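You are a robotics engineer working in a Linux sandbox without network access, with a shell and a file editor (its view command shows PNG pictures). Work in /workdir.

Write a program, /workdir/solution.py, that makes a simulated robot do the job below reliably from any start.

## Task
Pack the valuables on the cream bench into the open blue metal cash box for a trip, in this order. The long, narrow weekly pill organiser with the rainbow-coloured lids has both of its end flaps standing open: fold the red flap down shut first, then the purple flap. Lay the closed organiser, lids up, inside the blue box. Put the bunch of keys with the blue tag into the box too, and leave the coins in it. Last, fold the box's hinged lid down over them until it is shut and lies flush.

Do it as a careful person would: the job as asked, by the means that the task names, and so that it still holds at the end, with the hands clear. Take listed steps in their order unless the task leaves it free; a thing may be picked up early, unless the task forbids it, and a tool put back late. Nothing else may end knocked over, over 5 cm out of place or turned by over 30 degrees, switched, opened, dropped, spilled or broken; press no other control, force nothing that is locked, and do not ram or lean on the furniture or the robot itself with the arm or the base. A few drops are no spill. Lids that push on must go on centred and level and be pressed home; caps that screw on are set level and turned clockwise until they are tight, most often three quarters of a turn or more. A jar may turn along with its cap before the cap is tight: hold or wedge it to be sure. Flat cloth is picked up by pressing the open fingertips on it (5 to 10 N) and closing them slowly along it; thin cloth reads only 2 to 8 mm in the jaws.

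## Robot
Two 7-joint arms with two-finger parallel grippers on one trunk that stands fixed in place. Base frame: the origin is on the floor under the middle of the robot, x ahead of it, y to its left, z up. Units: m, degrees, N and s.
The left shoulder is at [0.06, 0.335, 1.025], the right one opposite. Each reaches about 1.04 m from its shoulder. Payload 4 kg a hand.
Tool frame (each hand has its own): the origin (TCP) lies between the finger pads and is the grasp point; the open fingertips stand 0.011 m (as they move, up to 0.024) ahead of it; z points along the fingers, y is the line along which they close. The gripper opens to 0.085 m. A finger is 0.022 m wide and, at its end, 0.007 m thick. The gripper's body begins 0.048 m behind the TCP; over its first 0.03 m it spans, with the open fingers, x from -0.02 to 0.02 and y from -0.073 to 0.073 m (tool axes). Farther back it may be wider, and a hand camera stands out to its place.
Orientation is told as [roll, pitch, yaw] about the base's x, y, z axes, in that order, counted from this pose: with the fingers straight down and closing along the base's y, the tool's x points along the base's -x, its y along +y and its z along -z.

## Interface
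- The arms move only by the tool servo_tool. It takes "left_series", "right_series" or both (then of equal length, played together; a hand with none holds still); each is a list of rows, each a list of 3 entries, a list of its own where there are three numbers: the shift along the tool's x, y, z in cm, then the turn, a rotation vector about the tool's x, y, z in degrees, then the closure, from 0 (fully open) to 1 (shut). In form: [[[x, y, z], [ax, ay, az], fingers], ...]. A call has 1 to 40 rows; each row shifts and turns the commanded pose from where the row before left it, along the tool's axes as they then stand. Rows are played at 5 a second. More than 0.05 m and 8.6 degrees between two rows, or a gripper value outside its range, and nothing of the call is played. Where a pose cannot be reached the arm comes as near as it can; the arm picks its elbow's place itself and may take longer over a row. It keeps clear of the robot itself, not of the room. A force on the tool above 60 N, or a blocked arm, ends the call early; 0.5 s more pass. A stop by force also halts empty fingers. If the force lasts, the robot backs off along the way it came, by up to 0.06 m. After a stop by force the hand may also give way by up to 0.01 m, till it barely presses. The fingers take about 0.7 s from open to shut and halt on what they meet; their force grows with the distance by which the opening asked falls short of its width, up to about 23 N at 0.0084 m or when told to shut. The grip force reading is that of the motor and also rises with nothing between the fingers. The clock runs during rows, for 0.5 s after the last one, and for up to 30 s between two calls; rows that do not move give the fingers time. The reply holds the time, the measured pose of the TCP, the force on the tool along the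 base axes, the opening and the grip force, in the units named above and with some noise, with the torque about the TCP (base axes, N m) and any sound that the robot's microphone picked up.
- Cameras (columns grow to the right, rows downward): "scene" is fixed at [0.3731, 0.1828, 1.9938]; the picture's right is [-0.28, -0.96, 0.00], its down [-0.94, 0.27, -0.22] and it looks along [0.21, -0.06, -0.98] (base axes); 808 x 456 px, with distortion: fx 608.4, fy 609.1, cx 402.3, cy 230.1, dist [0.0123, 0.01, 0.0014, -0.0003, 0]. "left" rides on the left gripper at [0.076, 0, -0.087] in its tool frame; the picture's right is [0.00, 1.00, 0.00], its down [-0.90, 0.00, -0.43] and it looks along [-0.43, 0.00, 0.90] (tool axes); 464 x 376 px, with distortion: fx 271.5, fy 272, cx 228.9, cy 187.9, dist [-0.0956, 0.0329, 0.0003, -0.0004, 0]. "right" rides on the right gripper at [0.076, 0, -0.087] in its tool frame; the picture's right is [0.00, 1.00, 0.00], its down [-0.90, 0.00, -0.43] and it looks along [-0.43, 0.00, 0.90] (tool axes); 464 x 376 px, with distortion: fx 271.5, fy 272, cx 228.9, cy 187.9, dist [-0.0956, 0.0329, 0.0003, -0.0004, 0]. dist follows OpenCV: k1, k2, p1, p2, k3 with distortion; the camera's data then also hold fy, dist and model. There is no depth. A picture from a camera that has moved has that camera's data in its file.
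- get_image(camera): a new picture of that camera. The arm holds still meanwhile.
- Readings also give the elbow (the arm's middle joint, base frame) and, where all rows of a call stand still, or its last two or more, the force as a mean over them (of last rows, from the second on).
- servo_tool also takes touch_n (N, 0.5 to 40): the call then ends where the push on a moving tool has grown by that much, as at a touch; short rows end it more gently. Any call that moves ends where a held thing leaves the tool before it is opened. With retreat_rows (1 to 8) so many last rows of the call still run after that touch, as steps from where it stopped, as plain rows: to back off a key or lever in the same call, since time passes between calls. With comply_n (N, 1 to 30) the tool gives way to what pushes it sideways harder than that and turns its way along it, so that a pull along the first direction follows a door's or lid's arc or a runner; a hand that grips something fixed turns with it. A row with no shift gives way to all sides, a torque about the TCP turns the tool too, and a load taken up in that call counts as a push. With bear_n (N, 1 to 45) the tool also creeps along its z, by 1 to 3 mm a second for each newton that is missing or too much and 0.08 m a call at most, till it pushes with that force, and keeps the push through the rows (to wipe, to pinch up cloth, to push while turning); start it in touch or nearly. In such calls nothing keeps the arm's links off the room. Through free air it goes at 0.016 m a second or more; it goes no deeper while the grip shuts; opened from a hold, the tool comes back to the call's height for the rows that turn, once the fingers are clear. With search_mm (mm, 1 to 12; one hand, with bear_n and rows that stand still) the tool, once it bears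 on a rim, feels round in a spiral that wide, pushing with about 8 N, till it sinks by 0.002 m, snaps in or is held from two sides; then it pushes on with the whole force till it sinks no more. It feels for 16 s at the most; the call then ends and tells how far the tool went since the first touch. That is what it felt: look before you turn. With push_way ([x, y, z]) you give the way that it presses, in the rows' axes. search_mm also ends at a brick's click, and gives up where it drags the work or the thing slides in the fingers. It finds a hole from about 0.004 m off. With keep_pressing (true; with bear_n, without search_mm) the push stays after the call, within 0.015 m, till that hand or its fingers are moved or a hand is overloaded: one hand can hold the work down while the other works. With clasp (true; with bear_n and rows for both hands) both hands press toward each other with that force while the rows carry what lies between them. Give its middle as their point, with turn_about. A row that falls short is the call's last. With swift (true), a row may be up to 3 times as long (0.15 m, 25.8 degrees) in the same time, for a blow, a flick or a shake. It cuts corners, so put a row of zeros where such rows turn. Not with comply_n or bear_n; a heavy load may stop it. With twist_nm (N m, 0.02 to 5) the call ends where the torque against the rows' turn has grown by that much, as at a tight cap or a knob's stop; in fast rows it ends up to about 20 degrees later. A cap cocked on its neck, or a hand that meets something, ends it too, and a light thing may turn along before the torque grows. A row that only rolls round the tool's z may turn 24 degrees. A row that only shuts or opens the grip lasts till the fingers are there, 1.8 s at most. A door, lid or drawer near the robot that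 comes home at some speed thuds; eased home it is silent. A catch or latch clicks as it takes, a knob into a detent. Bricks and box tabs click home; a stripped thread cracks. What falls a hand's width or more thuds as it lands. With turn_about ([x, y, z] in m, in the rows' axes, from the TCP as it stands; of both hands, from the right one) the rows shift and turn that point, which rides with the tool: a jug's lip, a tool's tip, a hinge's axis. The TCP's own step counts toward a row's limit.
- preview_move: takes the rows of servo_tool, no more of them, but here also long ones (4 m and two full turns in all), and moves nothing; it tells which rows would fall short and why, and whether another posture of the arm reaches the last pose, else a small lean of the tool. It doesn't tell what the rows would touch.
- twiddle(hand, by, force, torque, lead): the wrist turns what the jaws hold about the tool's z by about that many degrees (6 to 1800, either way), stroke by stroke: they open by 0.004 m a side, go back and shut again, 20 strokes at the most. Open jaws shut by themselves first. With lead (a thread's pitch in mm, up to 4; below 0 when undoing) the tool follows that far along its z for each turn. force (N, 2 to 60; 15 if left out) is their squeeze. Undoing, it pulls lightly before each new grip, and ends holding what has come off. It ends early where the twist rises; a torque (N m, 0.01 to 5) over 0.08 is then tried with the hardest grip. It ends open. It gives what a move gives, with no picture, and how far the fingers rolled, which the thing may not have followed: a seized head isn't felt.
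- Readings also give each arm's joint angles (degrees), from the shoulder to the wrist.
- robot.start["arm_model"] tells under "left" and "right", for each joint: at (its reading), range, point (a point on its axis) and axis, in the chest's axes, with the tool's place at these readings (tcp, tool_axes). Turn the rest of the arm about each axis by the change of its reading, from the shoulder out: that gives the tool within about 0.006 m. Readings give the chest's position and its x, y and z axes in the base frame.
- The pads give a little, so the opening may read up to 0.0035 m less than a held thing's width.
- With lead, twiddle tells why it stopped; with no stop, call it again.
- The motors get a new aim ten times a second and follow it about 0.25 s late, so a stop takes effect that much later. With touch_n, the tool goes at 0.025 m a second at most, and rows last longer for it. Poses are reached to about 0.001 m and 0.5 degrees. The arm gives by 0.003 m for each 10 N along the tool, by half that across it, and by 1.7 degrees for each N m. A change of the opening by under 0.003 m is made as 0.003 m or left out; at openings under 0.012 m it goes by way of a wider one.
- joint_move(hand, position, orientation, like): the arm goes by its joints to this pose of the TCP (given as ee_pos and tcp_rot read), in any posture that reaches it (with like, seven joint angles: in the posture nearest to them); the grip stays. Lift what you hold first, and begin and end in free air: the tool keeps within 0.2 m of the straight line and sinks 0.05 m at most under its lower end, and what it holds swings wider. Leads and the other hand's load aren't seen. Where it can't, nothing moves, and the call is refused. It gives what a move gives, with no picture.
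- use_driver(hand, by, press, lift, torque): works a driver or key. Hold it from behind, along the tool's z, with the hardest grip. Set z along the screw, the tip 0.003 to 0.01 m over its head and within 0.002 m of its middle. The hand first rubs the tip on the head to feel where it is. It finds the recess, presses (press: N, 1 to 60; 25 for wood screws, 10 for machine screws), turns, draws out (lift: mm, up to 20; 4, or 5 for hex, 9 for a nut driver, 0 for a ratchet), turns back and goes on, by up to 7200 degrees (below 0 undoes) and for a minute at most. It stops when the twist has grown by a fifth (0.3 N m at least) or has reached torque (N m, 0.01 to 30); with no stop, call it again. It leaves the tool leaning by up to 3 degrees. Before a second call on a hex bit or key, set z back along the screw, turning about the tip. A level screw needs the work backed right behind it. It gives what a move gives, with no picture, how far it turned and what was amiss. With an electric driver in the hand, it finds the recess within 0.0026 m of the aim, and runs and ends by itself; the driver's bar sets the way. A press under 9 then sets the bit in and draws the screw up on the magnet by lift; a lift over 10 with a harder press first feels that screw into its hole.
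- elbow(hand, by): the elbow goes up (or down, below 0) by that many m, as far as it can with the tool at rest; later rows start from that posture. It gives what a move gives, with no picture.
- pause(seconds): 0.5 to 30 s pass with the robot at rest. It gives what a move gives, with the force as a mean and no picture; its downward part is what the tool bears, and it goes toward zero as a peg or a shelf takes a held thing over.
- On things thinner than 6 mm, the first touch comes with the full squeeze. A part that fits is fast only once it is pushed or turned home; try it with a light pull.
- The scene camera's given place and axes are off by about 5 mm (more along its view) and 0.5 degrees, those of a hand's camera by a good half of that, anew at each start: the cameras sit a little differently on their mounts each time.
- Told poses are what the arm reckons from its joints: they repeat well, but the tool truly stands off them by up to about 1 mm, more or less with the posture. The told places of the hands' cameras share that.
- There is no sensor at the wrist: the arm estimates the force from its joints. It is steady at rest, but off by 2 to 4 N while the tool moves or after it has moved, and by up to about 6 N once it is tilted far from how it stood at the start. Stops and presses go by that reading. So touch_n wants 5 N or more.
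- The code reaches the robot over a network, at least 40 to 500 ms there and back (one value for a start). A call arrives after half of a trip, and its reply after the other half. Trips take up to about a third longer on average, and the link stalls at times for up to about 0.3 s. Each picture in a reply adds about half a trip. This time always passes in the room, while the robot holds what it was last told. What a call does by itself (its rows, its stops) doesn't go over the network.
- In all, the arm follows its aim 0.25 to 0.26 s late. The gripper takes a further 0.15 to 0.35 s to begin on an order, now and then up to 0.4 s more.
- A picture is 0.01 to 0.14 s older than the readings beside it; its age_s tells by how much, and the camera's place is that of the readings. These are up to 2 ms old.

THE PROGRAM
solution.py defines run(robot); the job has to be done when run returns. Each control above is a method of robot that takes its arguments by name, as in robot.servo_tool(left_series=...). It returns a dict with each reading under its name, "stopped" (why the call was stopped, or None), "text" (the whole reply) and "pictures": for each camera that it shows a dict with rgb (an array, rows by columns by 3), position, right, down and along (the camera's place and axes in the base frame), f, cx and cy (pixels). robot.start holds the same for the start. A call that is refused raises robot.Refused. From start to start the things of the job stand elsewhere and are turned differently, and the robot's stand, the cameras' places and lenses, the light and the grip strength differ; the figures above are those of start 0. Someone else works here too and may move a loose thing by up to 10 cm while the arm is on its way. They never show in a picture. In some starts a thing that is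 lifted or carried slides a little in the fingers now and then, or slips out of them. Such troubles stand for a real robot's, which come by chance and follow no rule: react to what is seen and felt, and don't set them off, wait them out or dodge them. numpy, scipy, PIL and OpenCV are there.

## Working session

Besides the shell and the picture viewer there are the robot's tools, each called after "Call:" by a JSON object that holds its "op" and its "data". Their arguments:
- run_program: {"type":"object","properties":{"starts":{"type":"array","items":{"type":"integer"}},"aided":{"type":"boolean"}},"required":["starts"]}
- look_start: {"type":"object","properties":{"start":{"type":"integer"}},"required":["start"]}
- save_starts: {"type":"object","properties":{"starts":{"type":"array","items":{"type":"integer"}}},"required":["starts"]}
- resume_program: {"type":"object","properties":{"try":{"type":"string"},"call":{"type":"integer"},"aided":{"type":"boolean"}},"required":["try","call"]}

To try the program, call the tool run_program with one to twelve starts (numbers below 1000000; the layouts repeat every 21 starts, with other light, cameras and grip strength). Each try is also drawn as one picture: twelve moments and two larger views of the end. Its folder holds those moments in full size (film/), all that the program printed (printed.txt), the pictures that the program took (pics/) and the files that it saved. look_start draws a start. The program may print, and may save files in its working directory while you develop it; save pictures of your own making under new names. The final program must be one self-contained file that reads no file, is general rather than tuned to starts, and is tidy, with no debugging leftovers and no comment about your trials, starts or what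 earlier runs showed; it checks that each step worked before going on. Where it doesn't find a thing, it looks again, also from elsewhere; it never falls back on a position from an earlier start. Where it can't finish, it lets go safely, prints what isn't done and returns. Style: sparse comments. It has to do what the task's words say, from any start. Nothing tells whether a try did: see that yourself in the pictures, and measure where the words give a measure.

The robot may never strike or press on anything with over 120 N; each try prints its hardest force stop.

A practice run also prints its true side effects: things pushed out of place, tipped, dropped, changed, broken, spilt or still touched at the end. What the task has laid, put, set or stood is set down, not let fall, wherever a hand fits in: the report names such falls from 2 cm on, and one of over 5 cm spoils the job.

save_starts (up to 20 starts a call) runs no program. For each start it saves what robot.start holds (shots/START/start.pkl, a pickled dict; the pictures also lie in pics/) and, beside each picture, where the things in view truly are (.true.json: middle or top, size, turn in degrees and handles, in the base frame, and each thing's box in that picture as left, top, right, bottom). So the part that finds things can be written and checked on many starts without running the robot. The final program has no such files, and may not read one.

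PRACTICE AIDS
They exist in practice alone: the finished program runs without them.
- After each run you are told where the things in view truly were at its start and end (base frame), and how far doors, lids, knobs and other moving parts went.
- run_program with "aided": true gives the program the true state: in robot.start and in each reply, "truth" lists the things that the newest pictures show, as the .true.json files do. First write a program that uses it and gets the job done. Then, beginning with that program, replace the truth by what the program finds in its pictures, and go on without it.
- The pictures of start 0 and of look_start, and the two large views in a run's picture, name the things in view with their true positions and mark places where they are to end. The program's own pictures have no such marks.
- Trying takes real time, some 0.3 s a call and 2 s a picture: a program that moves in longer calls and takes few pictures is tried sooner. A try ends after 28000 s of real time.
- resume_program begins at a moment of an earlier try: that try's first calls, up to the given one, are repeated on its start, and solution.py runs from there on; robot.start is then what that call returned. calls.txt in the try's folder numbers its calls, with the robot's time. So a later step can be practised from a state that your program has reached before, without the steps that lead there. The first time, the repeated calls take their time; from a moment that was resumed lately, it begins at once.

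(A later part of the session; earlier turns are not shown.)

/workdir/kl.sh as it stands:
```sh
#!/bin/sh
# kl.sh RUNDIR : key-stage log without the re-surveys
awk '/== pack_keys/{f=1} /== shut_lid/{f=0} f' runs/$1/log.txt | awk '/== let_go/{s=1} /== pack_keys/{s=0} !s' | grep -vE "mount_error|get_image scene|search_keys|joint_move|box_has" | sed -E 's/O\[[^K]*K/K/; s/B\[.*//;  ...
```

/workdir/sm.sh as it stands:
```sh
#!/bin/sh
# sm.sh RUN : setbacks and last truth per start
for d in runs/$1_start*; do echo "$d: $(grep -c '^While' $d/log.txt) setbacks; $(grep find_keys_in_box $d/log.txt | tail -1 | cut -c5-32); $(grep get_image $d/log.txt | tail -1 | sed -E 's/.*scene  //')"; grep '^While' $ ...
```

Call:
{"op": "run_program", "data": {"starts": [111,112,113,114,115,116,117,118,119,120,121,122], "aided": true}}

```text
start 111: the program ran to its end; ended at 205 s after 91 calls; force stops 2, the hardest at 60 N; side effects: none; picture: runs/028_start111/film.png
truly, at the start (base frame, m): monday lid of the pill box middle [0.618, 0.366, 0.858], turned to 110.0 degrees (shut 0.0, open 110.0); sunday lid of the pill box middle [0.65, 0.541, 0.858], turned to 110.0 degrees (shut 0.0, open 110.0); weekly pill box middle [0.66, 0.449, 0.821], turned 80.0 degrees; cash box top [0.634, 0.027, 0.814], turned -63.0 degrees; bunch of keys middle [0.693, -0.483, 0.813], turned -150.0 degrees; cash box lid middle [0.75, 0.085, 0.944], turned to 105.0 degrees (shut 0.0, open 105.0); coin middle [0.607, 0.047, 0.815], turned -153.0 degrees; cash box middle [0.634, 0.027, 0.836], turned -63.0 degrees; coin middle [0.621, 0.02, 0.815], turned -153.0 degrees; coin middle [0.634, -0.007, 0.815], turned -153.0 degrees; coin middle [0.634, 0.06, 0.815], turned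 -153.0 degrees; coin middle [0.647, 0.034, 0.815], turned -153.0 degrees; coin middle [0.661, 0.007, 0.815], turned -153.0 degrees
truly, at the end (base frame, m): monday lid of the pill box middle [0.578, 0.097, 0.84], turned to -0.0 degrees (shut 0.0, open 110.0); sunday lid of the pill box middle [0.657, -0.062, 0.84], turned to -0.0 degrees (shut 0.0, open 110.0); weekly pill box middle [0.621, 0.019, 0.827], turned -64.0 degrees; cash box top [0.634, 0.027, 0.814], turned -63.0 degrees; cash box lid middle [0.632, 0.026, 0.886], turned to -0.0 degrees (shut 0.0, open 105.0)
truly, parts that move: monday lid of the pill box turns from 0 (shut) to 110 (open) degrees: 110 at the start, -0 to 110 on the way, -0 at the end; sunday lid of the pill box turns from 0 (shut) to 110 (open) degrees: 110 at the start, -0 to 110 on the way, -0 at the end; cash box lid turns from 0 (shut) to 105 (open) degrees: 105 at the start, -0 to 105 on the way, -0 at the end; tuesday lid of the pill box turns from 0 (shut) to 110 (open) degrees: -0 at the start, -0 to -0 on the way, -0 at the end; wednesday lid of the pill box turns from 0 (shut) to 110 (open) degrees: -0 at the start, -0 to -0 on the way, -0 at the end; thursday lid of the pill box turns from 0 (shut) to 110 (open) degrees: -0 at the start, -0 to -0 on the way, -0 at the end; friday lid of the pill box turns from 0 (shut) to 110 (open) degrees: -0 at the start, -0 to -0 on the way, -0 at the end; saturday lid of the pill box turns from 0 (shut) to 110 (open) degrees: -0 at the start, -0 to -0 on the way, -0 at the end
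The box is packed and shut.

start 112: the program ran to its end; ended at 224 s after 90 calls; force stops 0; side effects: none; picture: runs/028_start112/film.png
truly, at the start (base frame, m): monday lid of the pill box middle [0.574, 0.403, 0.858], turned to 110.0 degrees (shut 0.0, open 110.0); sunday lid of the pill box middle [0.638, 0.569, 0.858], turned to 110.0 degrees (shut 0.0, open 110.0); weekly pill box middle [0.631, 0.476, 0.821], turned 69.0 degrees; cash box top [0.656, 0.025, 0.814], turned 82.0 degrees; bunch of keys middle [0.697, -0.315, 0.813], turned 63.0 degrees; cash box lid middle [0.527, 0.042, 0.944], turned to 105.0 degrees (shut 0.0, open 105.0); coin middle [0.637, -0.003, 0.815], turned -8.0 degrees; coin middle [0.641, 0.027, 0.815], turned -8.0 degrees; cash box middle [0.656, 0.025, 0.836], turned 82.0 degrees; coin middle [0.645, 0.057, 0.815], turned -8.0 degrees; coin middle [0.667, -0.007, 0.815], turned -8.0 degrees; coin middle [0.671, 0.023, 0.815], turned -8.0 degrees; coin middle [0.675, 0.053, 0.815], turned -8.0 degrees; pestle middle [0.82, 0.01, 0.89], turned -90.0 degrees
truly, at the end (base frame, m): monday lid of the pill box middle [0.663, -0.063, 0.84], turned to -0.0 degrees (shut 0.0, open 110.0); sunday lid of the pill box middle [0.686, 0.113, 0.84], turned to -0.0 degrees (shut 0.0, open 110.0); weekly pill box middle [0.671, 0.026, 0.827], turned 83.0 degrees; cash box top [0.656, 0.025, 0.814], turned 82.0 degrees; bunch of keys middle [0.61, -0.005, 0.817], turned -100.0 degrees; cash box lid middle [0.658, 0.025, 0.886], turned to -0.0 degrees (shut 0.0, open 105.0)
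truly, parts that move: monday lid of the pill box turns from 0 (shut) to 110 (open) degrees: 110 at the start, -0 to 110 on the way, -0 at the end; sunday lid of the pill box turns from 0 (shut) to 110 (open) degrees: 110 at the start, -0 to 110 on the way, -0 at the end; cash box lid turns from 0 (shut) to 105 (open) degrees: 105 at the start, -0 to 105 on the way, -0 at the end; tuesday lid of the pill box turns from 0 (shut) to 110 (open) degrees: -0 at the start, -0 to -0 on the way, -0 at the end; wednesday lid of the pill box turns from 0 (shut) to 110 (open) degrees: -0 at the start, -0 to -0 on the way, -0 at the end; thursday lid of the pill box turns from 0 (shut) to 110 (open) degrees: -0 at the start, -0 to -0 on the way, -0 at the end; friday lid of the pill box turns from 0 (shut) to 110 (open) degrees: -0 at the start, -0 to -0 on the way, -0 at the end; saturday lid of the pill box turns from 0 (shut) to 110 (open) degrees: -0 at the start, -0 to -0 on the way, -0 at the end
The box is packed and shut.

start 113: the program ran to its end; ended at 252 s after 101 calls; force stops 0; side effects: none; picture: runs/028_start113/film.png
truly, at the start (base frame, m): monday lid of the pill box middle [0.754, 0.317, 0.858], turned to 110.0 degrees (shut 0.0, open 110.0); sunday lid of the pill box middle [0.76, 0.139, 0.858], turned to 110.0 degrees (shut 0.0, open 110.0); weekly pill box middle [0.73, 0.227, 0.821], turned -88.0 degrees; cash box top [0.627, -0.042, 0.814], turned 104.0 degrees; bunch of keys middle [0.709, -0.308, 0.813], turned 16.0 degrees; cash box lid middle [0.501, -0.073, 0.944], turned to 105.0 degrees (shut 0.0, open 105.0); coin middle [0.612, -0.046, 0.815], turned 14.0 degrees; coin middle [0.62, -0.075, 0.815], turned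 14.0 degrees; coin middle [0.605, -0.017, 0.815], turned 14.0 degrees; cash box middle [0.627, -0.042, 0.836], turned 104.0 degrees; coin middle [0.642, -0.039, 0.815], turned 14.0 degrees; coin middle [0.649, -0.068, 0.815], turned 14.0 degrees; coin middle [0.634, -0.009, 0.815], turned 14.0 degrees
truly, at the end (base frame, m): monday lid of the pill box middle [0.62, 0.049, 0.84], turned to -0.0 degrees (shut 0.0, open 110.0); sunday lid of the pill box middle [0.663, -0.124, 0.84], turned to -0.0 degrees (shut 0.0, open 110.0); weekly pill box middle [0.645, -0.037, 0.827], turned -76.0 degrees; cash box top [0.626, -0.042, 0.814], turned 104.0 degrees; cash box lid middle [0.628, -0.042, 0.886], turned to -0.0 degrees (shut 0.0, open 105.0)
truly, parts that move: monday lid of the pill box turns from 0 (shut) to 110 (open) degrees: 110 at the start, -0 to 110 on the way, -0 at the end; sunday lid of the pill box turns from 0 (shut) to 110 (open) degrees: 110 at the start, -0 to 110 on the way, -0 at the end; cash box lid turns from 0 (shut) to 105 (open) degrees: 105 at the start, -0 to 105 on the way, -0 at the end; saturday lid of the pill box turns from 0 (shut) to 110 (open) degrees: -0 at the start, -0 to -0 on the way, -0 at the end; friday lid of the pill box turns from 0 (shut) to 110 (open) degrees: -0 at the start, -0 to -0 on the way, -0 at the end; thursday lid of the pill box turns from 0 (shut) to 110 (open) degrees: -0 at the start, -0 to -0 on the way, -0 at the end; wednesday lid of the pill box turns from 0 (shut) to 110 (open) degrees: -0 at the start, -0 to -0 on the way, -0 at the end; tuesday lid of the pill box turns from 0 (shut) to 110 (open) degrees: -0 at the start, -0 to -0 on the way, -0 at the end
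While shutting the purple flap: the fingers met something on their way round the flap.
The box is packed and shut.

start 114: the program ran to its end; ended at 270 s after 114 calls; force stops 0; side effects: none; picture: runs/028_start114/film.png
truly, at the start (base frame, m): monday lid of the pill box middle [0.644, 0.33, 0.858], turned to 110.0 degrees (shut 0.0, open 110.0); sunday lid of the pill box middle [0.688, 0.503, 0.858], turned to 110.0 degrees (shut 0.0, open 110.0); weekly pill box middle [0.692, 0.41, 0.821], turned 76.0 degrees; cash box top [0.631, -0.075, 0.814], turned -58.0 degrees; bunch of keys middle [0.6, -0.484, 0.813], turned -13.0 degrees; cash box lid middle [0.742, -0.006, 0.944], turned to 105.0 degrees (shut 0.0, open 105.0); coin middle [0.602, -0.057, 0.815], turned -148.0 degrees; cash box middle [0.631, -0.075, 0.836], turned -58.0 degrees; coin middle [0.618, -0.083, 0.815], turned -148.0 degrees; coin middle [0.628, -0.042, 0.815], turned -148.0 degrees; coin middle [0.634, -0.108, 0.815], turned -148.0 degrees; coin middle [0.644, -0.067, 0.815], turned -148.0 degrees; coin middle [0.66, -0.093, 0.815], turned -148.0 degrees; pestle middle [0.82, -0.04, 0.89], turned -90.0 degrees
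truly, at the end (base frame, m): monday lid of the pill box middle [0.665, -0.172, 0.84], turned to -0.0 degrees (shut 0.0, open 110.0); sunday lid of the pill box middle [0.555, -0.032, 0.84], turned to -0.0 degrees (shut 0.0, open 110.0); weekly pill box middle [0.607, -0.104, 0.827], turned 128.0 degrees; cash box top [0.624, -0.093, 0.814], turned -52.0 degrees; cash box lid middle [0.622, -0.094, 0.886], turned to -0.0 degrees (shut 0.0, open 105.0)
truly, parts that move: monday lid of the pill box turns from 0 (shut) to 110 (open) degrees: 110 at the start, -0 to 110 on the way, -0 at the end; sunday lid of the pill box turns from 0 (shut) to 110 (open) degrees: 110 at the start, -0 to 110 on the way, -0 at the end; cash box lid turns from 0 (shut) to 105 (open) degrees: 105 at the start, -0 to 105 on the way, -0 at the end; friday lid of the pill box turns from 0 (shut) to 110 (open) degrees: -0 at the start, -0 to -0 on the way, -0 at the end; saturday lid of the pill box turns from 0 (shut) to 110 (open) degrees: -0 at the start, -0 to -0 on the way, -0 at the end; thursday lid of the pill box turns from 0 (shut) to 110 (open) degrees: -0 at the start, -0 to -0 on the way, -0 at the end; wednesday lid of the pill box turns from 0 (shut) to 110 (open) degrees: -0 at the start, -0 to -0 on the way, -0 at the end; tuesday lid of the pill box turns from 0 (shut) to 110 (open) degrees: -0 at the start, -0 to -0 on the way, -0 at the end
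While putting the keys into the box: the fingers did not close on it.
The box is packed and shut.

start 115: the program ran to its end; ended at 241 s after 88 calls; force stops 0; side effects: none; picture: runs/028_start115/film.png
truly, at the start (base frame, m): monday lid of the pill box middle [0.711, 0.479, 0.858], turned to 110.0 degrees (shut 0.0, open 110.0); sunday lid of the pill box middle [0.712, 0.301, 0.858], turned to 110.0 degrees (shut 0.0, open 110.0); weekly pill box middle [0.685, 0.39, 0.821], turned -90.0 degrees; cash box top [0.667, -0.05, 0.814], turned -89.0 degrees; bunch of keys middle [0.567, -0.229, 0.813], turned -6.0 degrees; cash box lid middle [0.797, -0.047, 0.944], turned to 105.0 degrees (shut 0.0, open 105.0); coin middle [0.653, -0.08, 0.815], turned -179.0 degrees; coin middle [0.652, -0.05, 0.815], turned -179.0 degrees; coin middle [0.652, -0.02, 0.815], turned -179.0 degrees; cash box middle [0.667, -0.05, 0.836], turned -89.0 degrees
truly, at the end (base frame, m): monday lid of the pill box middle [0.65, -0.139, 0.84], turned to -0.0 degrees (shut 0.0, open 110.0); sunday lid of the pill box middle [0.646, 0.039, 0.84], turned to -0.0 degrees (shut 0.0, open 110.0); weekly pill box middle [0.644, -0.05, 0.827], turned 91.0 degrees; cash box top [0.667, -0.05, 0.814], turned -89.0 degrees; bunch of keys middle [0.71, -0.048, 0.817], turned 92.0 degrees; cash box lid middle [0.665, -0.05, 0.886], turned to -0.0 degrees (shut 0.0, open 105.0)
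truly, parts that move: monday lid of the pill box turns from 0 (shut) to 110 (open) degrees: 110 at the start, -0 to 110 on the way, -0 at the end; sunday lid of the pill box turns from 0 (shut) to 110 (open) degrees: 110 at the start, -0 to 110 on the way, -0 at the end; cash box lid turns from 0 (shut) to 105 (open) degrees: 105 at the start, -0 to 105 on the way, -0 at the end; tuesday lid of the pill box turns from 0 (shut) to 110 (open) degrees: -0 at the start, -0 to -0 on the way, -0 at the end; wednesday lid of the pill box turns from 0 (shut) to 110 (open) degrees: -0 at the start, -0 to -0 on the way, -0 at the end; thursday lid of the pill box turns from 0 (shut) to 110 (open) degrees: -0 at the start, -0 to -0 on the way, -0 at the end; friday lid of the pill box turns from 0 (shut) to 110 (open) degrees: -0 at the start, -0 to -0 on the way, -0 at the end; saturday lid of the pill box turns from 0 (shut) to 110 (open) degrees: -0 at the start, -0 to -0 on the way, -0 at the end
The box is packed and shut.

start 116: the program ran to its end; ended at 214 s after 85 calls; force stops 0; side effects: none; picture: runs/028_start116/film.png
truly, at the start (base frame, m): monday lid of the pill box middle [0.54, 0.14, 0.858], turned to 110.0 degrees (shut 0.0, open 110.0); sunday lid of the pill box middle [0.522, 0.317, 0.858], turned to 110.0 degrees (shut 0.0, open 110.0); weekly pill box middle [0.558, 0.231, 0.821], turned 96.0 degrees; cash box top [0.624, -0.067, 0.814], turned -46.0 degrees; bunch of keys middle [0.605, -0.578, 0.813], turned 89.0 degrees; cash box lid middle [0.717, 0.024, 0.944], turned to 105.0 degrees (shut 0.0, open 105.0); wednesday lid of the pill box middle [0.565, 0.202, 0.834], turned to -0.0 degrees (shut 0.0, open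 110.0); tuesday lid of the pill box middle [0.568, 0.172, 0.834], turned to -0.0 degrees (shut 0.0, open 110.0); thursday lid of the pill box middle [0.562, 0.231, 0.834], turned to -0.0 degrees (shut 0.0, open 110.0); friday lid of the pill box middle [0.559, 0.261, 0.834], turned to -0.0 degrees (shut 0.0, open 110.0); saturday lid of the pill box middle [0.556, 0.29, 0.834], turned to -0.0 degrees (shut 0.0, open 110.0); coin middle [0.614, -0.035, 0.815], turned -136.0 degrees; coin middle [0.592, -0.056, 0.815], turned -136.0 degrees
truly, at the end (base frame, m): monday lid of the pill box middle [0.676, -0.142, 0.84], turned to -0.0 degrees (shut 0.0, open 110.0); sunday lid of the pill box middle [0.552, -0.015, 0.84], turned to -0.0 degrees (shut 0.0, open 110.0); weekly pill box middle [0.611, -0.081, 0.827], turned 134.0 degrees; cash box top [0.623, -0.068, 0.814], turned -45.0 degrees; cash box lid middle [0.622, -0.07, 0.886], turned to -0.0 degrees (shut 0.0, open 105.0)
truly, parts that move: monday lid of the pill box turns from 0 (shut) to 110 (open) degrees: 110 at the start, -0 to 110 on the way, -0 at the end; sunday lid of the pill box turns from 0 (shut) to 110 (open) degrees: 110 at the start, -0 to 110 on the way, -0 at the end; cash box lid turns from 0 (shut) to 105 (open) degrees: 105 at the start, -0 to 105 on the way, -0 at the end; wednesday lid of the pill box turns from 0 (shut) to 110 (open) degrees: -0 at the start, -0 to -0 on the way, -0 at the end; tuesday lid of the pill box turns from 0 (shut) to 110 (open) degrees: -0 at the start, -0 to -0 on the way, -0 at the end; thursday lid of the pill box turns from 0 (shut) to 110 (open) degrees: -0 at the start, -0 to -0 on the way, -0 at the end; friday lid of the pill box turns from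 0 (shut) to 110 (open) degrees: -0 at the start, -0 to -0 on the way, -0 at the end; saturday lid of the pill box turns from 0 (shut) to 110 (open) degrees: -0 at the start, -0 to -0 on the way, -0 at the end
The box is packed and shut.

start 117: the program ran to its end; ended at 204 s after 91 calls; force stops 0; side effects: none; picture: runs/028_start117/film.png
truly, at the start (base frame, m): monday lid of the pill box middle [0.614, 0.229, 0.858], turned to 110.0 degrees (shut 0.0, open 110.0); sunday lid of the pill box middle [0.765, 0.134, 0.858], turned to 110.0 degrees (shut 0.0, open 110.0); weekly pill box middle [0.675, 0.159, 0.821], turned -32.0 degrees; cash box top [0.654, -0.113, 0.814], turned -95.0 degrees; bunch of keys middle [0.656, -0.427, 0.813], turned -152.0 degrees; cash box lid middle [0.784, -0.124, 0.944], turned to 105.0 degrees (shut 0.0, open 105.0); tuesday lid of the pill box middle [0.623, 0.187, 0.834], turned to -0.0 degrees (shut 0.0, open 110.0)
truly, at the end (base frame, m): monday lid of the pill box middle [0.645, -0.021, 0.84], turned to -0.0 degrees (shut 0.0, open 110.0); sunday lid of the pill box middle [0.63, -0.199, 0.84], turned to -0.0 degrees (shut 0.0, open 110.0); weekly pill box middle [0.642, -0.11, 0.827], turned -95.0 degrees; cash box top [0.654, -0.113, 0.814], turned -95.0 degrees; cash box lid middle [0.652, -0.113, 0.886], turned to -0.0 degrees (shut 0.0, open 105.0)
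truly, parts that move: monday lid of the pill box turns from 0 (shut) to 110 (open) degrees: 110 at the start, -0 to 110 on the way, -0 at the end; sunday lid of the pill box turns from 0 (shut) to 110 (open) degrees: 110 at the start, -0 to 110 on the way, -0 at the end; cash box lid turns from 0 (shut) to 105 (open) degrees: 105 at the start, -0 to 105 on the way, -0 at the end; tuesday lid of the pill box turns from 0 (shut) to 110 (open) degrees: -0 at the start, -0 to -0 on the way, -0 at the end; friday lid of the pill box turns from 0 (shut) to 110 (open) degrees: -0 at the start, -0 to -0 on the way, -0 at the end; saturday lid of the pill box turns from 0 (shut) to 110 (open) degrees: -0 at the start, -0 to -0 on the way, -0 at the end; thursday lid of the pill box turns from 0 (shut) to 110 (open) degrees: -0 at the start, -0 to -0 on the way, -0 at the end; wednesday lid of the pill box turns from 0 (shut) to 110 (open) degrees: -0 at the start, -0 to -0 on the way, -0 at the end
The box is packed and shut.

start 118: the program ran to its end; ended at 190 s after 87 calls; force stops 0; side effects: none; picture: runs/028_start118/film.png
truly, at the start (base frame, m): monday lid of the pill box middle [0.576, 0.319, 0.858], turned to 110.0 degrees (shut 0.0, open 110.0); sunday lid of the pill box middle [0.694, 0.186, 0.858], turned to 110.0 degrees (shut 0.0, open 110.0); weekly pill box middle [0.615, 0.235, 0.821], turned -48.0 degrees; cash box top [0.631, -0.064, 0.814], turned -98.0 degrees; bunch of keys middle [0.656, -0.422, 0.813], turned 41.0 degrees; cash box lid middle [0.76, -0.082, 0.944], turned to 105.0 degrees (shut 0.0, open 105.0); tuesday lid of the pill box middle [0.572, 0.276, 0.834], turned to -0.0 degrees (shut 0.0, open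 110.0); wednesday lid of the pill box middle [0.592, 0.254, 0.834], turned to -0.0 degrees (shut 0.0, open 110.0); thursday lid of the pill box middle [0.612, 0.232, 0.834], turned to -0.0 degrees (shut 0.0, open 110.0); friday lid of the pill box middle [0.632, 0.21, 0.834], turned to -0.0 degrees (shut 0.0, open 110.0); saturday lid of the pill box middle [0.652, 0.188, 0.834], turned to -0.0 degrees (shut 0.0, open 110.0); coin middle [0.612, -0.092, 0.815], turned 172.0 degrees; coin middle [0.616, -0.062, 0.815], turned 172.0 degrees; cash box middle [0.631, -0.064, 0.836], turned -98.0 degrees; coin middle [0.62, -0.032, 0.815], turned 172.0 degrees; coin middle [0.642, -0.096, 0.815], turned 172.0 degrees
truly, at the end (base frame, m): monday lid of the pill box middle [0.602, -0.148, 0.84], turned to -0.0 degrees (shut 0.0, open 110.0); sunday lid of the pill box middle [0.629, 0.028, 0.84], turned to -0.0 degrees (shut 0.0, open 110.0); weekly pill box middle [0.611, -0.06, 0.827], turned 81.0 degrees; cash box top [0.631, -0.064, 0.814], turned -98.0 degrees; bunch of keys middle [0.672, -0.07, 0.817], turned 79.0 degrees; cash box lid middle [0.629, -0.064, 0.886], turned to -0.0 degrees (shut 0.0, open 105.0)
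truly, parts that move: monday lid of the pill box turns from 0 (shut) to 110 (open) degrees: 110 at the start, -0 to 110 on the way, -0 at the end; sunday lid of the pill box turns from 0 (shut) to 110 (open) degrees: 110 at the start, -0 to 110 on the way, -0 at the end; cash box lid turns from 0 (shut) to 105 (open) degrees: 105 at the start, -0 to 105 on the way, -0 at the end; tuesday lid of the pill box turns from 0 (shut) to 110 (open) degrees: -0 at the start, -0 to -0 on the way, -0 at the end; wednesday lid of the pill box turns from 0 (shut) to 110 (open) degrees: -0 at the start, -0 to -0 on the way, -0 at the end; thursday lid of the pill box turns from 0 (shut) to 110 (open) degrees: -0 at the start, -0 to -0 on the way, -0 at the end; friday lid of the pill box turns from 0 (shut) to 110 (open) degrees: -0 at the start, -0 to -0 on the way, -0 at the end; saturday lid of the pill box turns from 0 (shut) to 110 (open) degrees: -0 at the start, -0 to -0 on the way, -0 at the end
The box is packed and shut.

start 119: the program ran to its end; ended at 228 s after 94 calls; force stops 0; side effects: none; picture: runs/028_start119/film.png
truly, at the start (base frame, m): monday lid of the pill box middle [0.758, 0.198, 0.858], turned to 110.0 degrees (shut 0.0, open 110.0); sunday lid of the pill box middle [0.623, 0.081, 0.858], turned to 110.0 degrees (shut 0.0, open 110.0); weekly pill box middle [0.673, 0.16, 0.821], turned -139.0 degrees; cash box top [0.614, -0.118, 0.814], turned -84.0 degrees; bunch of keys middle [0.672, -0.536, 0.813], turned 107.0 degrees; cash box lid middle [0.743, -0.105, 0.944], turned to 105.0 degrees (shut 0.0, open 105.0); coin middle [0.602, -0.149, 0.815], turned -174.0 degrees; coin middle [0.599, -0.12, 0.815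], turned -174.0 degrees; cash box middle [0.614, -0.118, 0.836], turned -84.0 degrees; coin middle [0.596, -0.09, 0.815], turned -174.0 degrees; coin middle [0.632, -0.147, 0.815], turned -174.0 degrees; coin middle [0.629, -0.117, 0.815], turned -174.0 degrees; coin middle [0.626, -0.087, 0.815], turned -174.0 degrees
truly, at the end (base frame, m): monday lid of the pill box middle [0.604, -0.205, 0.84], turned to -0.0 degrees (shut 0.0, open 110.0); sunday lid of the pill box middle [0.587, -0.028, 0.84], turned to -0.0 degrees (shut 0.0, open 110.0); weekly pill box middle [0.591, -0.117, 0.827], turned 96.0 degrees; cash box top [0.614, -0.118, 0.814], turned -85.0 degrees; cash box lid middle [0.612, -0.118, 0.886], turned to -0.0 degrees (shut 0.0, open 105.0)
truly, parts that move: monday lid of the pill box turns from 0 (shut) to 110 (open) degrees: 110 at the start, -0 to 110 on the way, -0 at the end; sunday lid of the pill box turns from 0 (shut) to 110 (open) degrees: 110 at the start, -0 to 110 on the way, -0 at the end; cash box lid turns from 0 (shut) to 105 (open) degrees: 105 at the start, -0 to 105 on the way, -0 at the end; saturday lid of the pill box turns from 0 (shut) to 110 (open) degrees: -0 at the start, -0 to -0 on the way, -0 at the end; friday lid of the pill box turns from 0 (shut) to 110 (open) degrees: -0 at the start, -0 to -0 on the way, -0 at the end; thursday lid of the pill box turns from 0 (shut) to 110 (open) degrees: -0 at the start, -0 to -0 on the way, -0 at the end; wednesday lid of the pill box turns from 0 (shut) to 110 (open) degrees: -0 at the start, -0 to -0 on the way, -0 at the end; tuesday lid of the pill box turns from 0 (shut) to 110 (open) degrees: -0 at the start, -0 to -0 on the way, -0 at the end
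The box is packed and shut.

start 120: the program ran to its end; ended at 219 s after 89 calls; force stops 0; side effects: none; picture: runs/028_start120/film.png
truly, at the start (base frame, m): monday lid of the pill box middle [0.504, 0.308, 0.858], turned to 110.0 degrees (shut 0.0, open 110.0); sunday lid of the pill box middle [0.628, 0.437, 0.858], turned to 110.0 degrees (shut 0.0, open 110.0); weekly pill box middle [0.585, 0.354, 0.821], turned 46.0 degrees; cash box top [0.634, -0.023, 0.814], turned -15.0 degrees; bunch of keys middle [0.574, -0.234, 0.813], turned 56.0 degrees; cash box lid middle [0.668, 0.102, 0.944], turned to 105.0 degrees (shut 0.0, open 105.0); coin middle [0.601, -0.03, 0.815], turned -105.0 degrees; coin middle [0.609, -0.001, 0.815], turned -105.0 degrees; cash box middle [0.634, -0.023, 0.836], turned -15.0 degrees; coin middle [0.63, -0.038, 0.815], turned -105.0 degrees; coin middle [0.638, -0.009, 0.815], turned -105.0 degrees; coin middle [0.659, -0.045, 0.815], turned -105.0 degrees; coin middle [0.667, -0.016, 0.815], turned -105.0 degrees; pestle middle [0.82, 0.01, 0.89], turned -90.0 degrees
truly, at the end (base frame, m): monday lid of the pill box middle [0.717, -0.06, 0.84], turned to -0.0 degrees (shut 0.0, open 110.0); sunday lid of the pill box middle [0.544, -0.014, 0.84], turned to -0.0 degrees (shut 0.0, open 110.0); weekly pill box middle [0.629, -0.041, 0.827], turned 165.0 degrees; cash box top [0.634, -0.023, 0.814], turned -15.0 degrees; cash box lid middle [0.634, -0.025, 0.886], turned to -0.0 degrees (shut 0.0, open 105.0)
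truly, parts that move: monday lid of the pill box turns from 0 (shut) to 110 (open) degrees: 110 at the start, -0 to 110 on the way, -0 at the end; sunday lid of the pill box turns from 0 (shut) to 110 (open) degrees: 110 at the start, -0 to 110 on the way, -0 at the end; cash box lid turns from 0 (shut) to 105 (open) degrees: 105 at the start, -0 to 105 on the way, -0 at the end; tuesday lid of the pill box turns from 0 (shut) to 110 (open) degrees: -0 at the start, -0 to -0 on the way, -0 at the end; wednesday lid of the pill box turns from 0 (shut) to 110 (open) degrees: -0 at the start, -0 to -0 on the way, -0 at the end; thursday lid of the pill box turns from 0 (shut) to 110 (open) degrees: -0 at the start, -0 to -0 on the way, -0 at the end; friday lid of the pill box turns from 0 (shut) to 110 (open) degrees: -0 at the start, -0 to -0 on the way, -0 at the end; saturday lid of the pill box turns from 0 (shut) to 110 (open) degrees: -0 at the start, -0 to -0 on the way, -0 at the end
The box is packed and shut.

start 121: the program ran to its end; ended at 279 s after 112 calls; force stops 0; side effects: none; picture: runs/028_start121/film.png
truly, at the start (base frame, m): monday lid of the pill box middle [0.646, 0.28, 0.858], turned to 110.0 degrees (shut 0.0, open 110.0); sunday lid of the pill box middle [0.542, 0.425, 0.858], turned to 110.0 degrees (shut 0.0, open 110.0); weekly pill box middle [0.616, 0.368, 0.821], turned 126.0 degrees; cash box top [0.633, 0.024, 0.814], turned 0.0 degrees; bunch of keys middle [0.749, -0.327, 0.813], turned -117.0 degrees; cash box lid middle [0.634, 0.154, 0.944], turned to 105.0 degrees (shut 0.0, open 105.0); coin middle [0.603, 0.009, 0.815], turned -90.0 degrees; coin middle [0.603, 0.039, 0.815], turned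 -90.0 degrees; cash box middle [0.633, 0.024, 0.836], turned 0.0 degrees; coin middle [0.633, 0.009, 0.815], turned -90.0 degrees; coin middle [0.633, 0.039, 0.815], turned -90.0 degrees; coin middle [0.663, 0.009, 0.815], turned -90.0 degrees; coin middle [0.663, 0.039, 0.815], turned -90.0 degrees
truly, at the end (base frame, m): monday lid of the pill box middle [0.546, 0.007, 0.84], turned to -0.0 degrees (shut 0.0, open 110.0); sunday lid of the pill box middle [0.724, 0.007, 0.84], turned to -0.0 degrees (shut 0.0, open 110.0); weekly pill box middle [0.635, 0.011, 0.827], turned 0.0 degrees; cash box top [0.633, 0.024, 0.814], turned 0.0 degrees; cash box lid middle [0.633, 0.022, 0.886], turned to -0.0 degrees (shut 0.0, open 105.0)
truly, parts that move: monday lid of the pill box turns from 0 (shut) to 110 (open) degrees: 110 at the start, -0 to 110 on the way, -0 at the end; sunday lid of the pill box turns from 0 (shut) to 110 (open) degrees: 110 at the start, -0 to 110 on the way, -0 at the end; cash box lid turns from 0 (shut) to 105 (open) degrees: 105 at the start, -0 to 105 on the way, -0 at the end; saturday lid of the pill box turns from 0 (shut) to 110 (open) degrees: -0 at the start, -0 to -0 on the way, -0 at the end; friday lid of the pill box turns from 0 (shut) to 110 (open) degrees: -0 at the start, -0 to -0 on the way, -0 at the end; thursday lid of the pill box turns from 0 (shut) to 110 (open) degrees: -0 at the start, -0 to -0 on the way, -0 at the end; wednesday lid of the pill box turns from 0 (shut) to 110 (open) degrees: -0 at the start, -0 to -0 on the way, -0 at the end; tuesday lid of the pill box turns from 0 (shut) to 110 (open) degrees: -0 at the start, -0 to -0 on the way, -0 at the end
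The box is packed and shut.

start 122: the program ran to its end; ended at 258 s after 108 calls; force stops 0; side effects: none; picture: runs/028_start122/film.png
truly, at the start (base frame, m): monday lid of the pill box middle [0.525, 0.412, 0.858], turned to 110.0 degrees (shut 0.0, open 110.0); sunday lid of the pill box middle [0.7, 0.444, 0.858], turned to 110.0 degrees (shut 0.0, open 110.0); weekly pill box middle [0.617, 0.402, 0.821], turned 10.0 degrees; cash box top [0.65, 0.028, 0.814], turned 77.0 degrees; bunch of keys middle [0.714, -0.248, 0.813], turned -73.0 degrees; cash box lid middle [0.523, 0.056, 0.944], turned to 105.0 degrees (shut 0.0, open 105.0); tuesday lid of the pill box middle [0.559, 0.387, 0.834], turned to -0.0 degrees (shut 0.0, open 110.0); wednesday lid of the pill box middle [0.589, 0.393, 0.834], turned to -0.0 degrees (shut 0.0, open 110.0); coin middle [0.629, 0.002, 0.815], turned -13.0 degrees; coin middle [0.635, 0.031, 0.815], turned -13.0 degrees; cash box middle [0.65, 0.028, 0.836], turned 77.0 degrees; thursday lid of the pill box middle [0.618, 0.398, 0.834], turned to -0.0 degrees (shut 0.0, open 110.0); coin middle [0.658, -0.005, 0.815], turned -13.0 degrees; coin middle [0.642, 0.06, 0.815], turned -13.0 degrees; coin middle [0.665, 0.025, 0.815], turned -13.0 degrees
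truly, at the end (base frame, m): monday lid of the pill box middle [0.649, -0.06, 0.84], turned to -0.0 degrees (shut 0.0, open 110.0); sunday lid of the pill box middle [0.687, 0.114, 0.84], turned to -0.0 degrees (shut 0.0, open 110.0); weekly pill box middle [0.664, 0.027, 0.827], turned 78.0 degrees; cash box top [0.65, 0.028, 0.814], turned 77.0 degrees; bunch of keys middle [0.599, -0.001, 0.817], turned -104.0 degrees; cash box lid middle [0.652, 0.027, 0.886], turned to -0.0 degrees (shut 0.0, open 105.0)
truly, parts that move: monday lid of the pill box turns from 0 (shut) to 110 (open) degrees: 110 at the start, -0 to 110 on the way, -0 at the end; sunday lid of the pill box turns from 0 (shut) to 110 (open) degrees: 110 at the start, -0 to 110 on the way, -0 at the end; cash box lid turns from 0 (shut) to 105 (open) degrees: 105 at the start, -0 to 105 on the way, -0 at the end; tuesday lid of the pill box turns from 0 (shut) to 110 (open) degrees: -0 at the start, -0 to -0 on the way, -0 at the end; wednesday lid of the pill box turns from 0 (shut) to 110 (open) degrees: -0 at the start, -0 to -0 on the way, -0 at the end; thursday lid of the pill box turns from 0 (shut) to 110 (open) degrees: -0 at the start, -0 to -0 on the way, -0 at the end; friday lid of the pill box turns from 0 (shut) to 110 (open) degrees: -0 at the start, -0 to -0 on the way, -0 at the end; saturday lid of the pill box turns from 0 (shut) to 110 (open) degrees: -0 at the start, -0 to -0 on the way, -0 at the end
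The box is packed and shut.
```

```bash
cd /workdir; ./sm.sh 028 | cut -c1-200; grep -o "B\[[^t]*" runs/028_start114/log.txt | uniq -c; sed -n '/== shut_lid/,$p' runs/028_start114/log.txt | sed -E 's/ j \[[^]]*\]//' | cut -c1-190; ./kl.sh 028_start114 | head -14
```

```text
runs/028_start111: 0 setbacks; find_keys_in_box: q0.74 lid ; O[0.621, 0.019, 0.827] -64.0 t0 K[0.67, 0.048, 0.817] 117.0 t0 B[0.634, 0.027, 0.836] -63.0 t0 
runs/028_start112: 0 setbacks; find_keys_in_box: q0.70 lid ; O[0.671, 0.026, 0.827] 83.0 t0 K[0.61, -0.005, 0.817] -100.0 t0 B[0.656, 0.025, 0.836] 82.0 t0 
runs/028_start113: 1 setbacks; find_keys_in_box: q0.82 lid ; O[0.645, -0.037, 0.827] -76.0 t0 K[0.573, -0.011, 0.817] -77.0 t0 B[0.626, -0.042, 0.836] 104.0 t0 
While shutting the purple flap: the fingers met something on their way round the flap.
runs/028_start114: 1 setbacks; find_keys_in_box: q0.78 lid ; O[0.607, -0.104, 0.827] 128.0 t0 K[0.633, -0.035, 0.818] -57.0 t8 B[0.624, -0.093, 0.836] -52.0 t0 
While putting the keys into the box: the fingers did not close on it.
runs/028_start115: 0 setbacks; find_keys_in_box: q0.75 lid ; O[0.644, -0.05, 0.827] 91.0 t0 K[0.71, -0.048, 0.817] 92.0 t0 B[0.667, -0.05, 0.836] -89.0 t0 
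runs/028_start116: 0 setbacks; find_keys_in_box: q0.81 lid ; O[0.611, -0.081, 0.827] 134.0 t0 K[0.655, -0.037, 0.817] 138.0 t0 B[0.623, -0.068, 0.836] -45.0 t0 
runs/028_start117: 0 setbacks; find_keys_in_box: q0.78 lid ; O[0.642, -0.11, 0.827] -95.0 t0 K[0.696, -0.117, 0.818] -98.0 t8 B[0.654, -0.113, 0.836] -95.0 t0 
runs/028_start118: 0 setbacks; find_keys_in_box: q0.81 lid ; O[0.611, -0.06, 0.827] 81.0 t0 K[0.672, -0.07, 0.817] 79.0 t0 B[0.631, -0.064, 0.836] -98.0 t0 
runs/028_start119: 0 setbacks; find_keys_in_box: q0.74 lid ; O[0.591, -0.117, 0.827] 96.0 t0 K[0.656, -0.113, 0.818] -85.0 t8 B[0.614, -0.118, 0.836] -85.0 t0 
runs/028_start120: 0 setbacks; find_keys_in_box: q0.78 lid ; O[0.629, -0.041, 0.827] 165.0 t0 K[0.645, 0.018, 0.817] 163.0 t0 B[0.634, -0.023, 0.836] -15.0 t0 
runs/028_start121: 0 setbacks; find_keys_in_box: q0.80 lid ; O[0.635, 0.011, 0.827] 0.0 t0 K[0.632, 0.068, 0.818] -4.0 t8 B[0.633, 0.024, 0.836] 0.0 t0 
runs/028_start122: 0 setbacks; find_keys_in_box: q0.70 lid ; O[0.664, 0.027, 0.827] 78.0 t0 K[0.599, -0.001, 0.817] -104.0 t0 B[0.65, 0.028, 0.836] 77.0 t0 
     21 B[0.631, -0.075, 0.836] -58.0 
      1 B[0.624, -0.093, 0.836] -52.0 
== shut_lid
  [96] t234 r n18 tn- [0.33, -0.45, 1.1] F [-0.5, 0.6, 0.8] w 0.0852  
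    choose: left [0.63, 0.011, 1.032] yaw 122 lean [-21.0, 21.0] d0.679 bend 47-66 wind 145/165 (1.2s)
  [98] t240 l n20 tn- [0.748, 0.085, 1.082] F [-2.8, -0.8, -2.4] w 0.0  
  [99] get_image scene  O[0.614, -0.084, 0.827] 122.0 t0 K[0.646, -0.018, 0.818] -63.0 t8 B[0.631, -0.075, 0.836] -58.0 t0 cas105.0
    box_has_moved: False (0.1s)
  [100] t243 l n10 tn9 [0.747, 0.084, 1.032] F [-2.7, -1.9, -1.7] w 0.0  
  [101] t249 l n28 tn25 [0.627, 0.011, 1.034] F [-1.0, -1.0, -1.4] w 0.0  click
    choose: left [0.567, -0.06, 0.932] yaw 92 lean [-0.0, -0.0] d0.692 bend 85-90 wind 139/141 (0.4s)
  [103] t252 l n9 tn- [0.569, -0.057, 0.968] F [0.0, 1.2, 0.2] w 0.0  
  [104] t254 l n9 tn12 [0.563, -0.061, 0.933] F [-0.9, 0.7, 0.0] w 0.0  
  [105] t256 l n4 tn- [0.564, -0.06, 0.929] F [-1.9, 0.6, -1.0] w 0.0  
  [106] t257 l n4 tn- [0.563, -0.061, 0.924] F [-1.9, 0.1, -0.1] w 0.0  
  [107] t258 l n4 tn- [0.564, -0.061, 0.92] F [-1.9, -1.1, 0.5] w 0.0  
  [108] t260 l n4 tn- [0.564, -0.061, 0.916] F [-1.8, -0.1, -0.1] w 0.0  
  [109] t261 l n4 tn- [0.564, -0.061, 0.916] F [-3.1, 0.6, 5.5] w 0.0  
  [110] t263 l n4 tn- [0.564, -0.061, 0.916] F [-4.2, 1.6, 10.6] w 0.0  
  [111] t264 l n2 tn- [0.563, -0.06, 0.932] F [-1.9, 0.6, -2.7] w 0.0  
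    press: height 0.0001 clicked False (0.1s)
  [112] t265 l n3 tn- [0.563, -0.061, 0.983] F [-2.0, -1.7, -2.0] w 0.0  
  [113] t270 l n21 tn- [0.328, 0.451, 1.1] F [-1.6, 0.0, -0.5] w 0.0  
  [114] get_image scene  O[0.607, -0.104, 0.827] 128.0 t0 K[0.633, -0.035, 0.818] -57.0 t8 B[0.624, -0.093, 0.836] -52.0 t0 
    find_box: q0.98 lid 0.0 [0.625, -0.091, 0.81] yaw 127.8 tilt 0.0 ERR [0.9, 1.5] 179.8 (1.2s)
== let_go
The box is packed and shut.
== pack_keys
  [55] t123 l n21 tn- [0.331, 0.45, 1.101] F [-1.1, -2.7, 0.0] w 0.0852  
    choose: right [0.57, -0.521, 0.954] yaw -120 lean [-11.0, -11.0] d0.563 bend 62-62 wind 254/254 
  [58] t132 r n11 tn- [0.571, -0.521, 0.956] F [-1.5, -0.7, 0.0] w 0.0852  
  [59] get_image right  K[0.6, -0.484, 0.813] -13.0 t0 
    find_keys: q0.83 [0.602, -0.484, 0.81] yaw -10.0 ERR [1.5, -0.0] 3.0 
    choose: right [0.602, -0.484, 0.822] yaw -100 lean [-0.0, -0.0] d0.590 bend 59-69 wind 257/254 
  [61] t138 r n6 tn- [0.601, -0.483, 0.898] F [-1.5, -0.1, 1.4] w 0.0852  
  [62] get_image right  K[0.6, -0.484, 0.813] -13.0 t0 
    find_keys: q0.79 [0.602, -0.483, 0.81] yaw -10.0 ERR [1.5, 1.0] 3.0 
  [63] t148 r n16 tn8 [0.602, -0.483, 0.823] F [-2.8, -0.4, 1.8] w 0.0852  
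  [64] t150 r n1 tn- [0.602, -0.484, 0.834] F [-6.5, -0.3, 17.4] w 0.0  
While putting the keys into the box: the fingers did not close on it.
== pack_keys
```

```bash
cd /workdir && sed -n '/== fold_flap 6/,/While/p' runs/028_start113/log.txt | cut -c1-200 | head -14; echo; sed -n '/== fold_flap 0/,/== pack_org/p' runs/028_start111/log.txt | grep -v "fit_org\|get_image" | cut -c1-190
```

```text
== fold_flap 6
    choose: left [0.716, 0.133, 0.869] yaw 32 lean [-21.0, -21.0] d0.717 bend 72-90 wind 68/88 (0.4s)
  [24] t65 l n40 tn- [0.74, 0.138, 0.98] F [0.8, -1.3, 0.6] w 0.0 j [14, 49, -27, 55, 46, 69, 50]  
  [25] t68 l n10 tn- [0.752, 0.092, 0.98] F [0.3, -1.9, -0.3] w 0.0 j [25, 62, -30, 27, 56, 90, 112]  
  [26] get_image left  O[0.728, 0.227, 0.821] -87.0 t0 K[0.709, -0.308, 0.813] 16.0 t0 B[0.627, -0.042, 0.836] 104.0 t0 sun110.0 cas105.0
    fit_organiser: q1.00 lid 0.0 [0.729, 0.227, 0.81] yaw -87.0 tilt 0.0 ERR [0.5, 0.3] -0.0 (0.2s)
  [27] t73 l n21 tn9 [0.789, 0.128, 0.902] F [-0.5, -1.0, 0.5] w 0.0 j [20, 67, -28, 31, 56, 81, 109] stopped in row 21 (left hand): TOUCH 
While shutting the purple flap: the fingers met something on their way round the flap.
== fold_flap 6
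    choose: left [0.722, 0.143, 0.869] yaw 63 lean [-15.0, 0.0] d0.704 bend 58-81 wind 88/101 (0.5s)
  [38] t108 l n23 tn- [0.763, 0.146, 0.991] F [1.5, -1.1, 0.6] w 0.0 j [9, 54, -28, 36, 29, 78, 92]  
  [39] get_image left  O[0.728, 0.227, 0.821] -87.0 t0 K[0.709, -0.308, 0.813] 16.0 t0 B[0.627, -0.042, 0.836] 104.0 t0 sun110.0 cas105.0
    fit_organiser: q1.00 lid 0.0 [0.729, 0.227, 0.81] yaw -87.3 tilt 0.0 ERR [1.4, -0.4] -0.3 (0.1s)
  [40] t114 l n21 tn9 [0.79, 0.145, 0.894] F [0.4, -1.5, 0.0] w 0.0 j [8, 62, -29, 38, 32, 69, 90]  

== fold_flap 0
    choose: left [0.65, 0.366, 0.867] yaw -70 lean [-0.0, -0.0] d0.610 bend 64-73 wind 304/304 (0.3s)
  [12] t35 l n13 tn- [0.583, 0.378, 0.953] F [2.1, 0.8, -1.3] w 0.0 j [3, 34, 14, 78, -8, 69, -98]  
  [14] t39 l n13 tn9 [0.581, 0.377, 0.893] F [1.0, 0.8, 0.5] w 0.0 j [2, 37, 12, 84, -9, 60, -97]  
  [15] t43 l n18 tn9 [0.648, 0.365, 0.866] F [2.3, 0.3, 0.7] w 0.0 j [3, 47, 12, 70, -10, 64, -99]  
  [16] t44 l n4 tn- [0.648, 0.365, 0.863] F [1.6, 1.7, 1.7] w 0.0 j [3, 47, 12, 70, -10, 64, -99]  
  [17] t46 l n4 tn- [0.648, 0.365, 0.861] F [0.8, 0.4, 6.2] w 0.0 j [2, 47, 12, 70, -10, 63, -99]  
  [18] t47 l n4 tn- [0.648, 0.365, 0.86] F [-0.9, 0.6, 10.6] w 0.0 j [2, 47, 12, 70, -10, 63, -99]  
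  [19] t48 l n4 tn- [0.649, 0.365, 0.86] F [-2.2, 1.1, 16.1] w 0.0 j [2, 47, 12, 70, -10, 63, -99]  
  [20] t50 l n4 tn- [0.65, 0.365, 0.858] F [-3.0, -0.5, 18.8] w 0.0 j [3, 47, 12, 70, -10, 63, -99]  click
  [21] t51 l n1 tn- [0.648, 0.365, 0.866] F [2.0, 1.1, -1.5] w 0.0 j [3, 47, 12, 70, -10, 64, -99]  
    press: height -0.0009 clicked True (0.0s)
  [22] t52 l n3 tn- [0.648, 0.365, 0.926] F [2.3, 0.4, -1.0] w 0.0 j [3, 44, 13, 65, -10, 73, -100]  
== fold_flap 6
    choose: left [0.678, 0.531, 0.867] yaw -130 lean [-0.0, -0.0] d0.666 bend 71-80 wind 224/225 (0.4s)
  [24] t55 l n9 tn- [0.612, 0.543, 0.953] F [2.2, 0.1, -1.3] w 0.0 j [-22, 43, -2, 60, 1, 77, -29]  
  [26] t58 l n13 tn9 [0.613, 0.543, 0.893] F [2.8, 1.1, 0.6] w 0.0 j [-22, 46, -1, 66, 1, 68, -29]  
  [27] t62 l n18 tn9 [0.68, 0.53, 0.866] F [0.2, 0.9, 0.7] w 0.0 j [-18, 56, 0, 50, 0, 74, -32]  
  [28] t64 l n4 tn- [0.68, 0.53, 0.862] F [2.0, 1.4, 1.4] w 0.0 j [-18, 56, 0, 50, 0, 74, -32]  
  [29] t65 l n4 tn- [0.68, 0.53, 0.861] F [0.5, 0.8, 4.8] w 0.0 j [-18, 56, 0, 50, 0, 74, -32]  
  [30] t66 l n4 tn- [0.68, 0.53, 0.86] F [-0.6, -0.3, 9.6] w 0.0 j [-18, 56, 0, 50, 0, 73, -32]  
  [31] t68 l n4 tn- [0.681, 0.531, 0.86] F [-1.6, -0.6, 13.2] w 0.0 j [-18, 56, 0, 51, 0, 73, -32]  
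  [32] t69 l n4 tn- [0.681, 0.531, 0.86] F [-2.9, -0.6, 18.0] w 0.0 j [-18, 56, 0, 51, 0, 72, -32]  
  [33] t71 l n4 tn- [0.682, 0.531, 0.86] F [-2.6, -0.9, 22.1] w 0.0 j [-18, 56, 0, 51, 0, 72, -32]  
  [34] t72 l n4 tn- [0.683, 0.532, 0.859] F [1.2, -0.4, 1.2] w 0.0 j [-18, 56, 0, 51, 0, 72, -32] stopped in row 4 (left hand): the force on the tool passed its limit at 60 N (the readings a
  [35] t73 l n1 tn- [0.679, 0.531, 0.866] F [2.3, 0.5, -1.9] w 0.0 j [-18, 55, 0, 52, 0, 72, -32]  
    press: height -0.0005 clicked True (0.1s)
  [36] t74 l n3 tn- [0.678, 0.53, 0.927] F [1.3, 1.3, -0.8] w 0.0 j [-18, 52, 0, 46, 0, 81, -32]  
== pack_organiser
```

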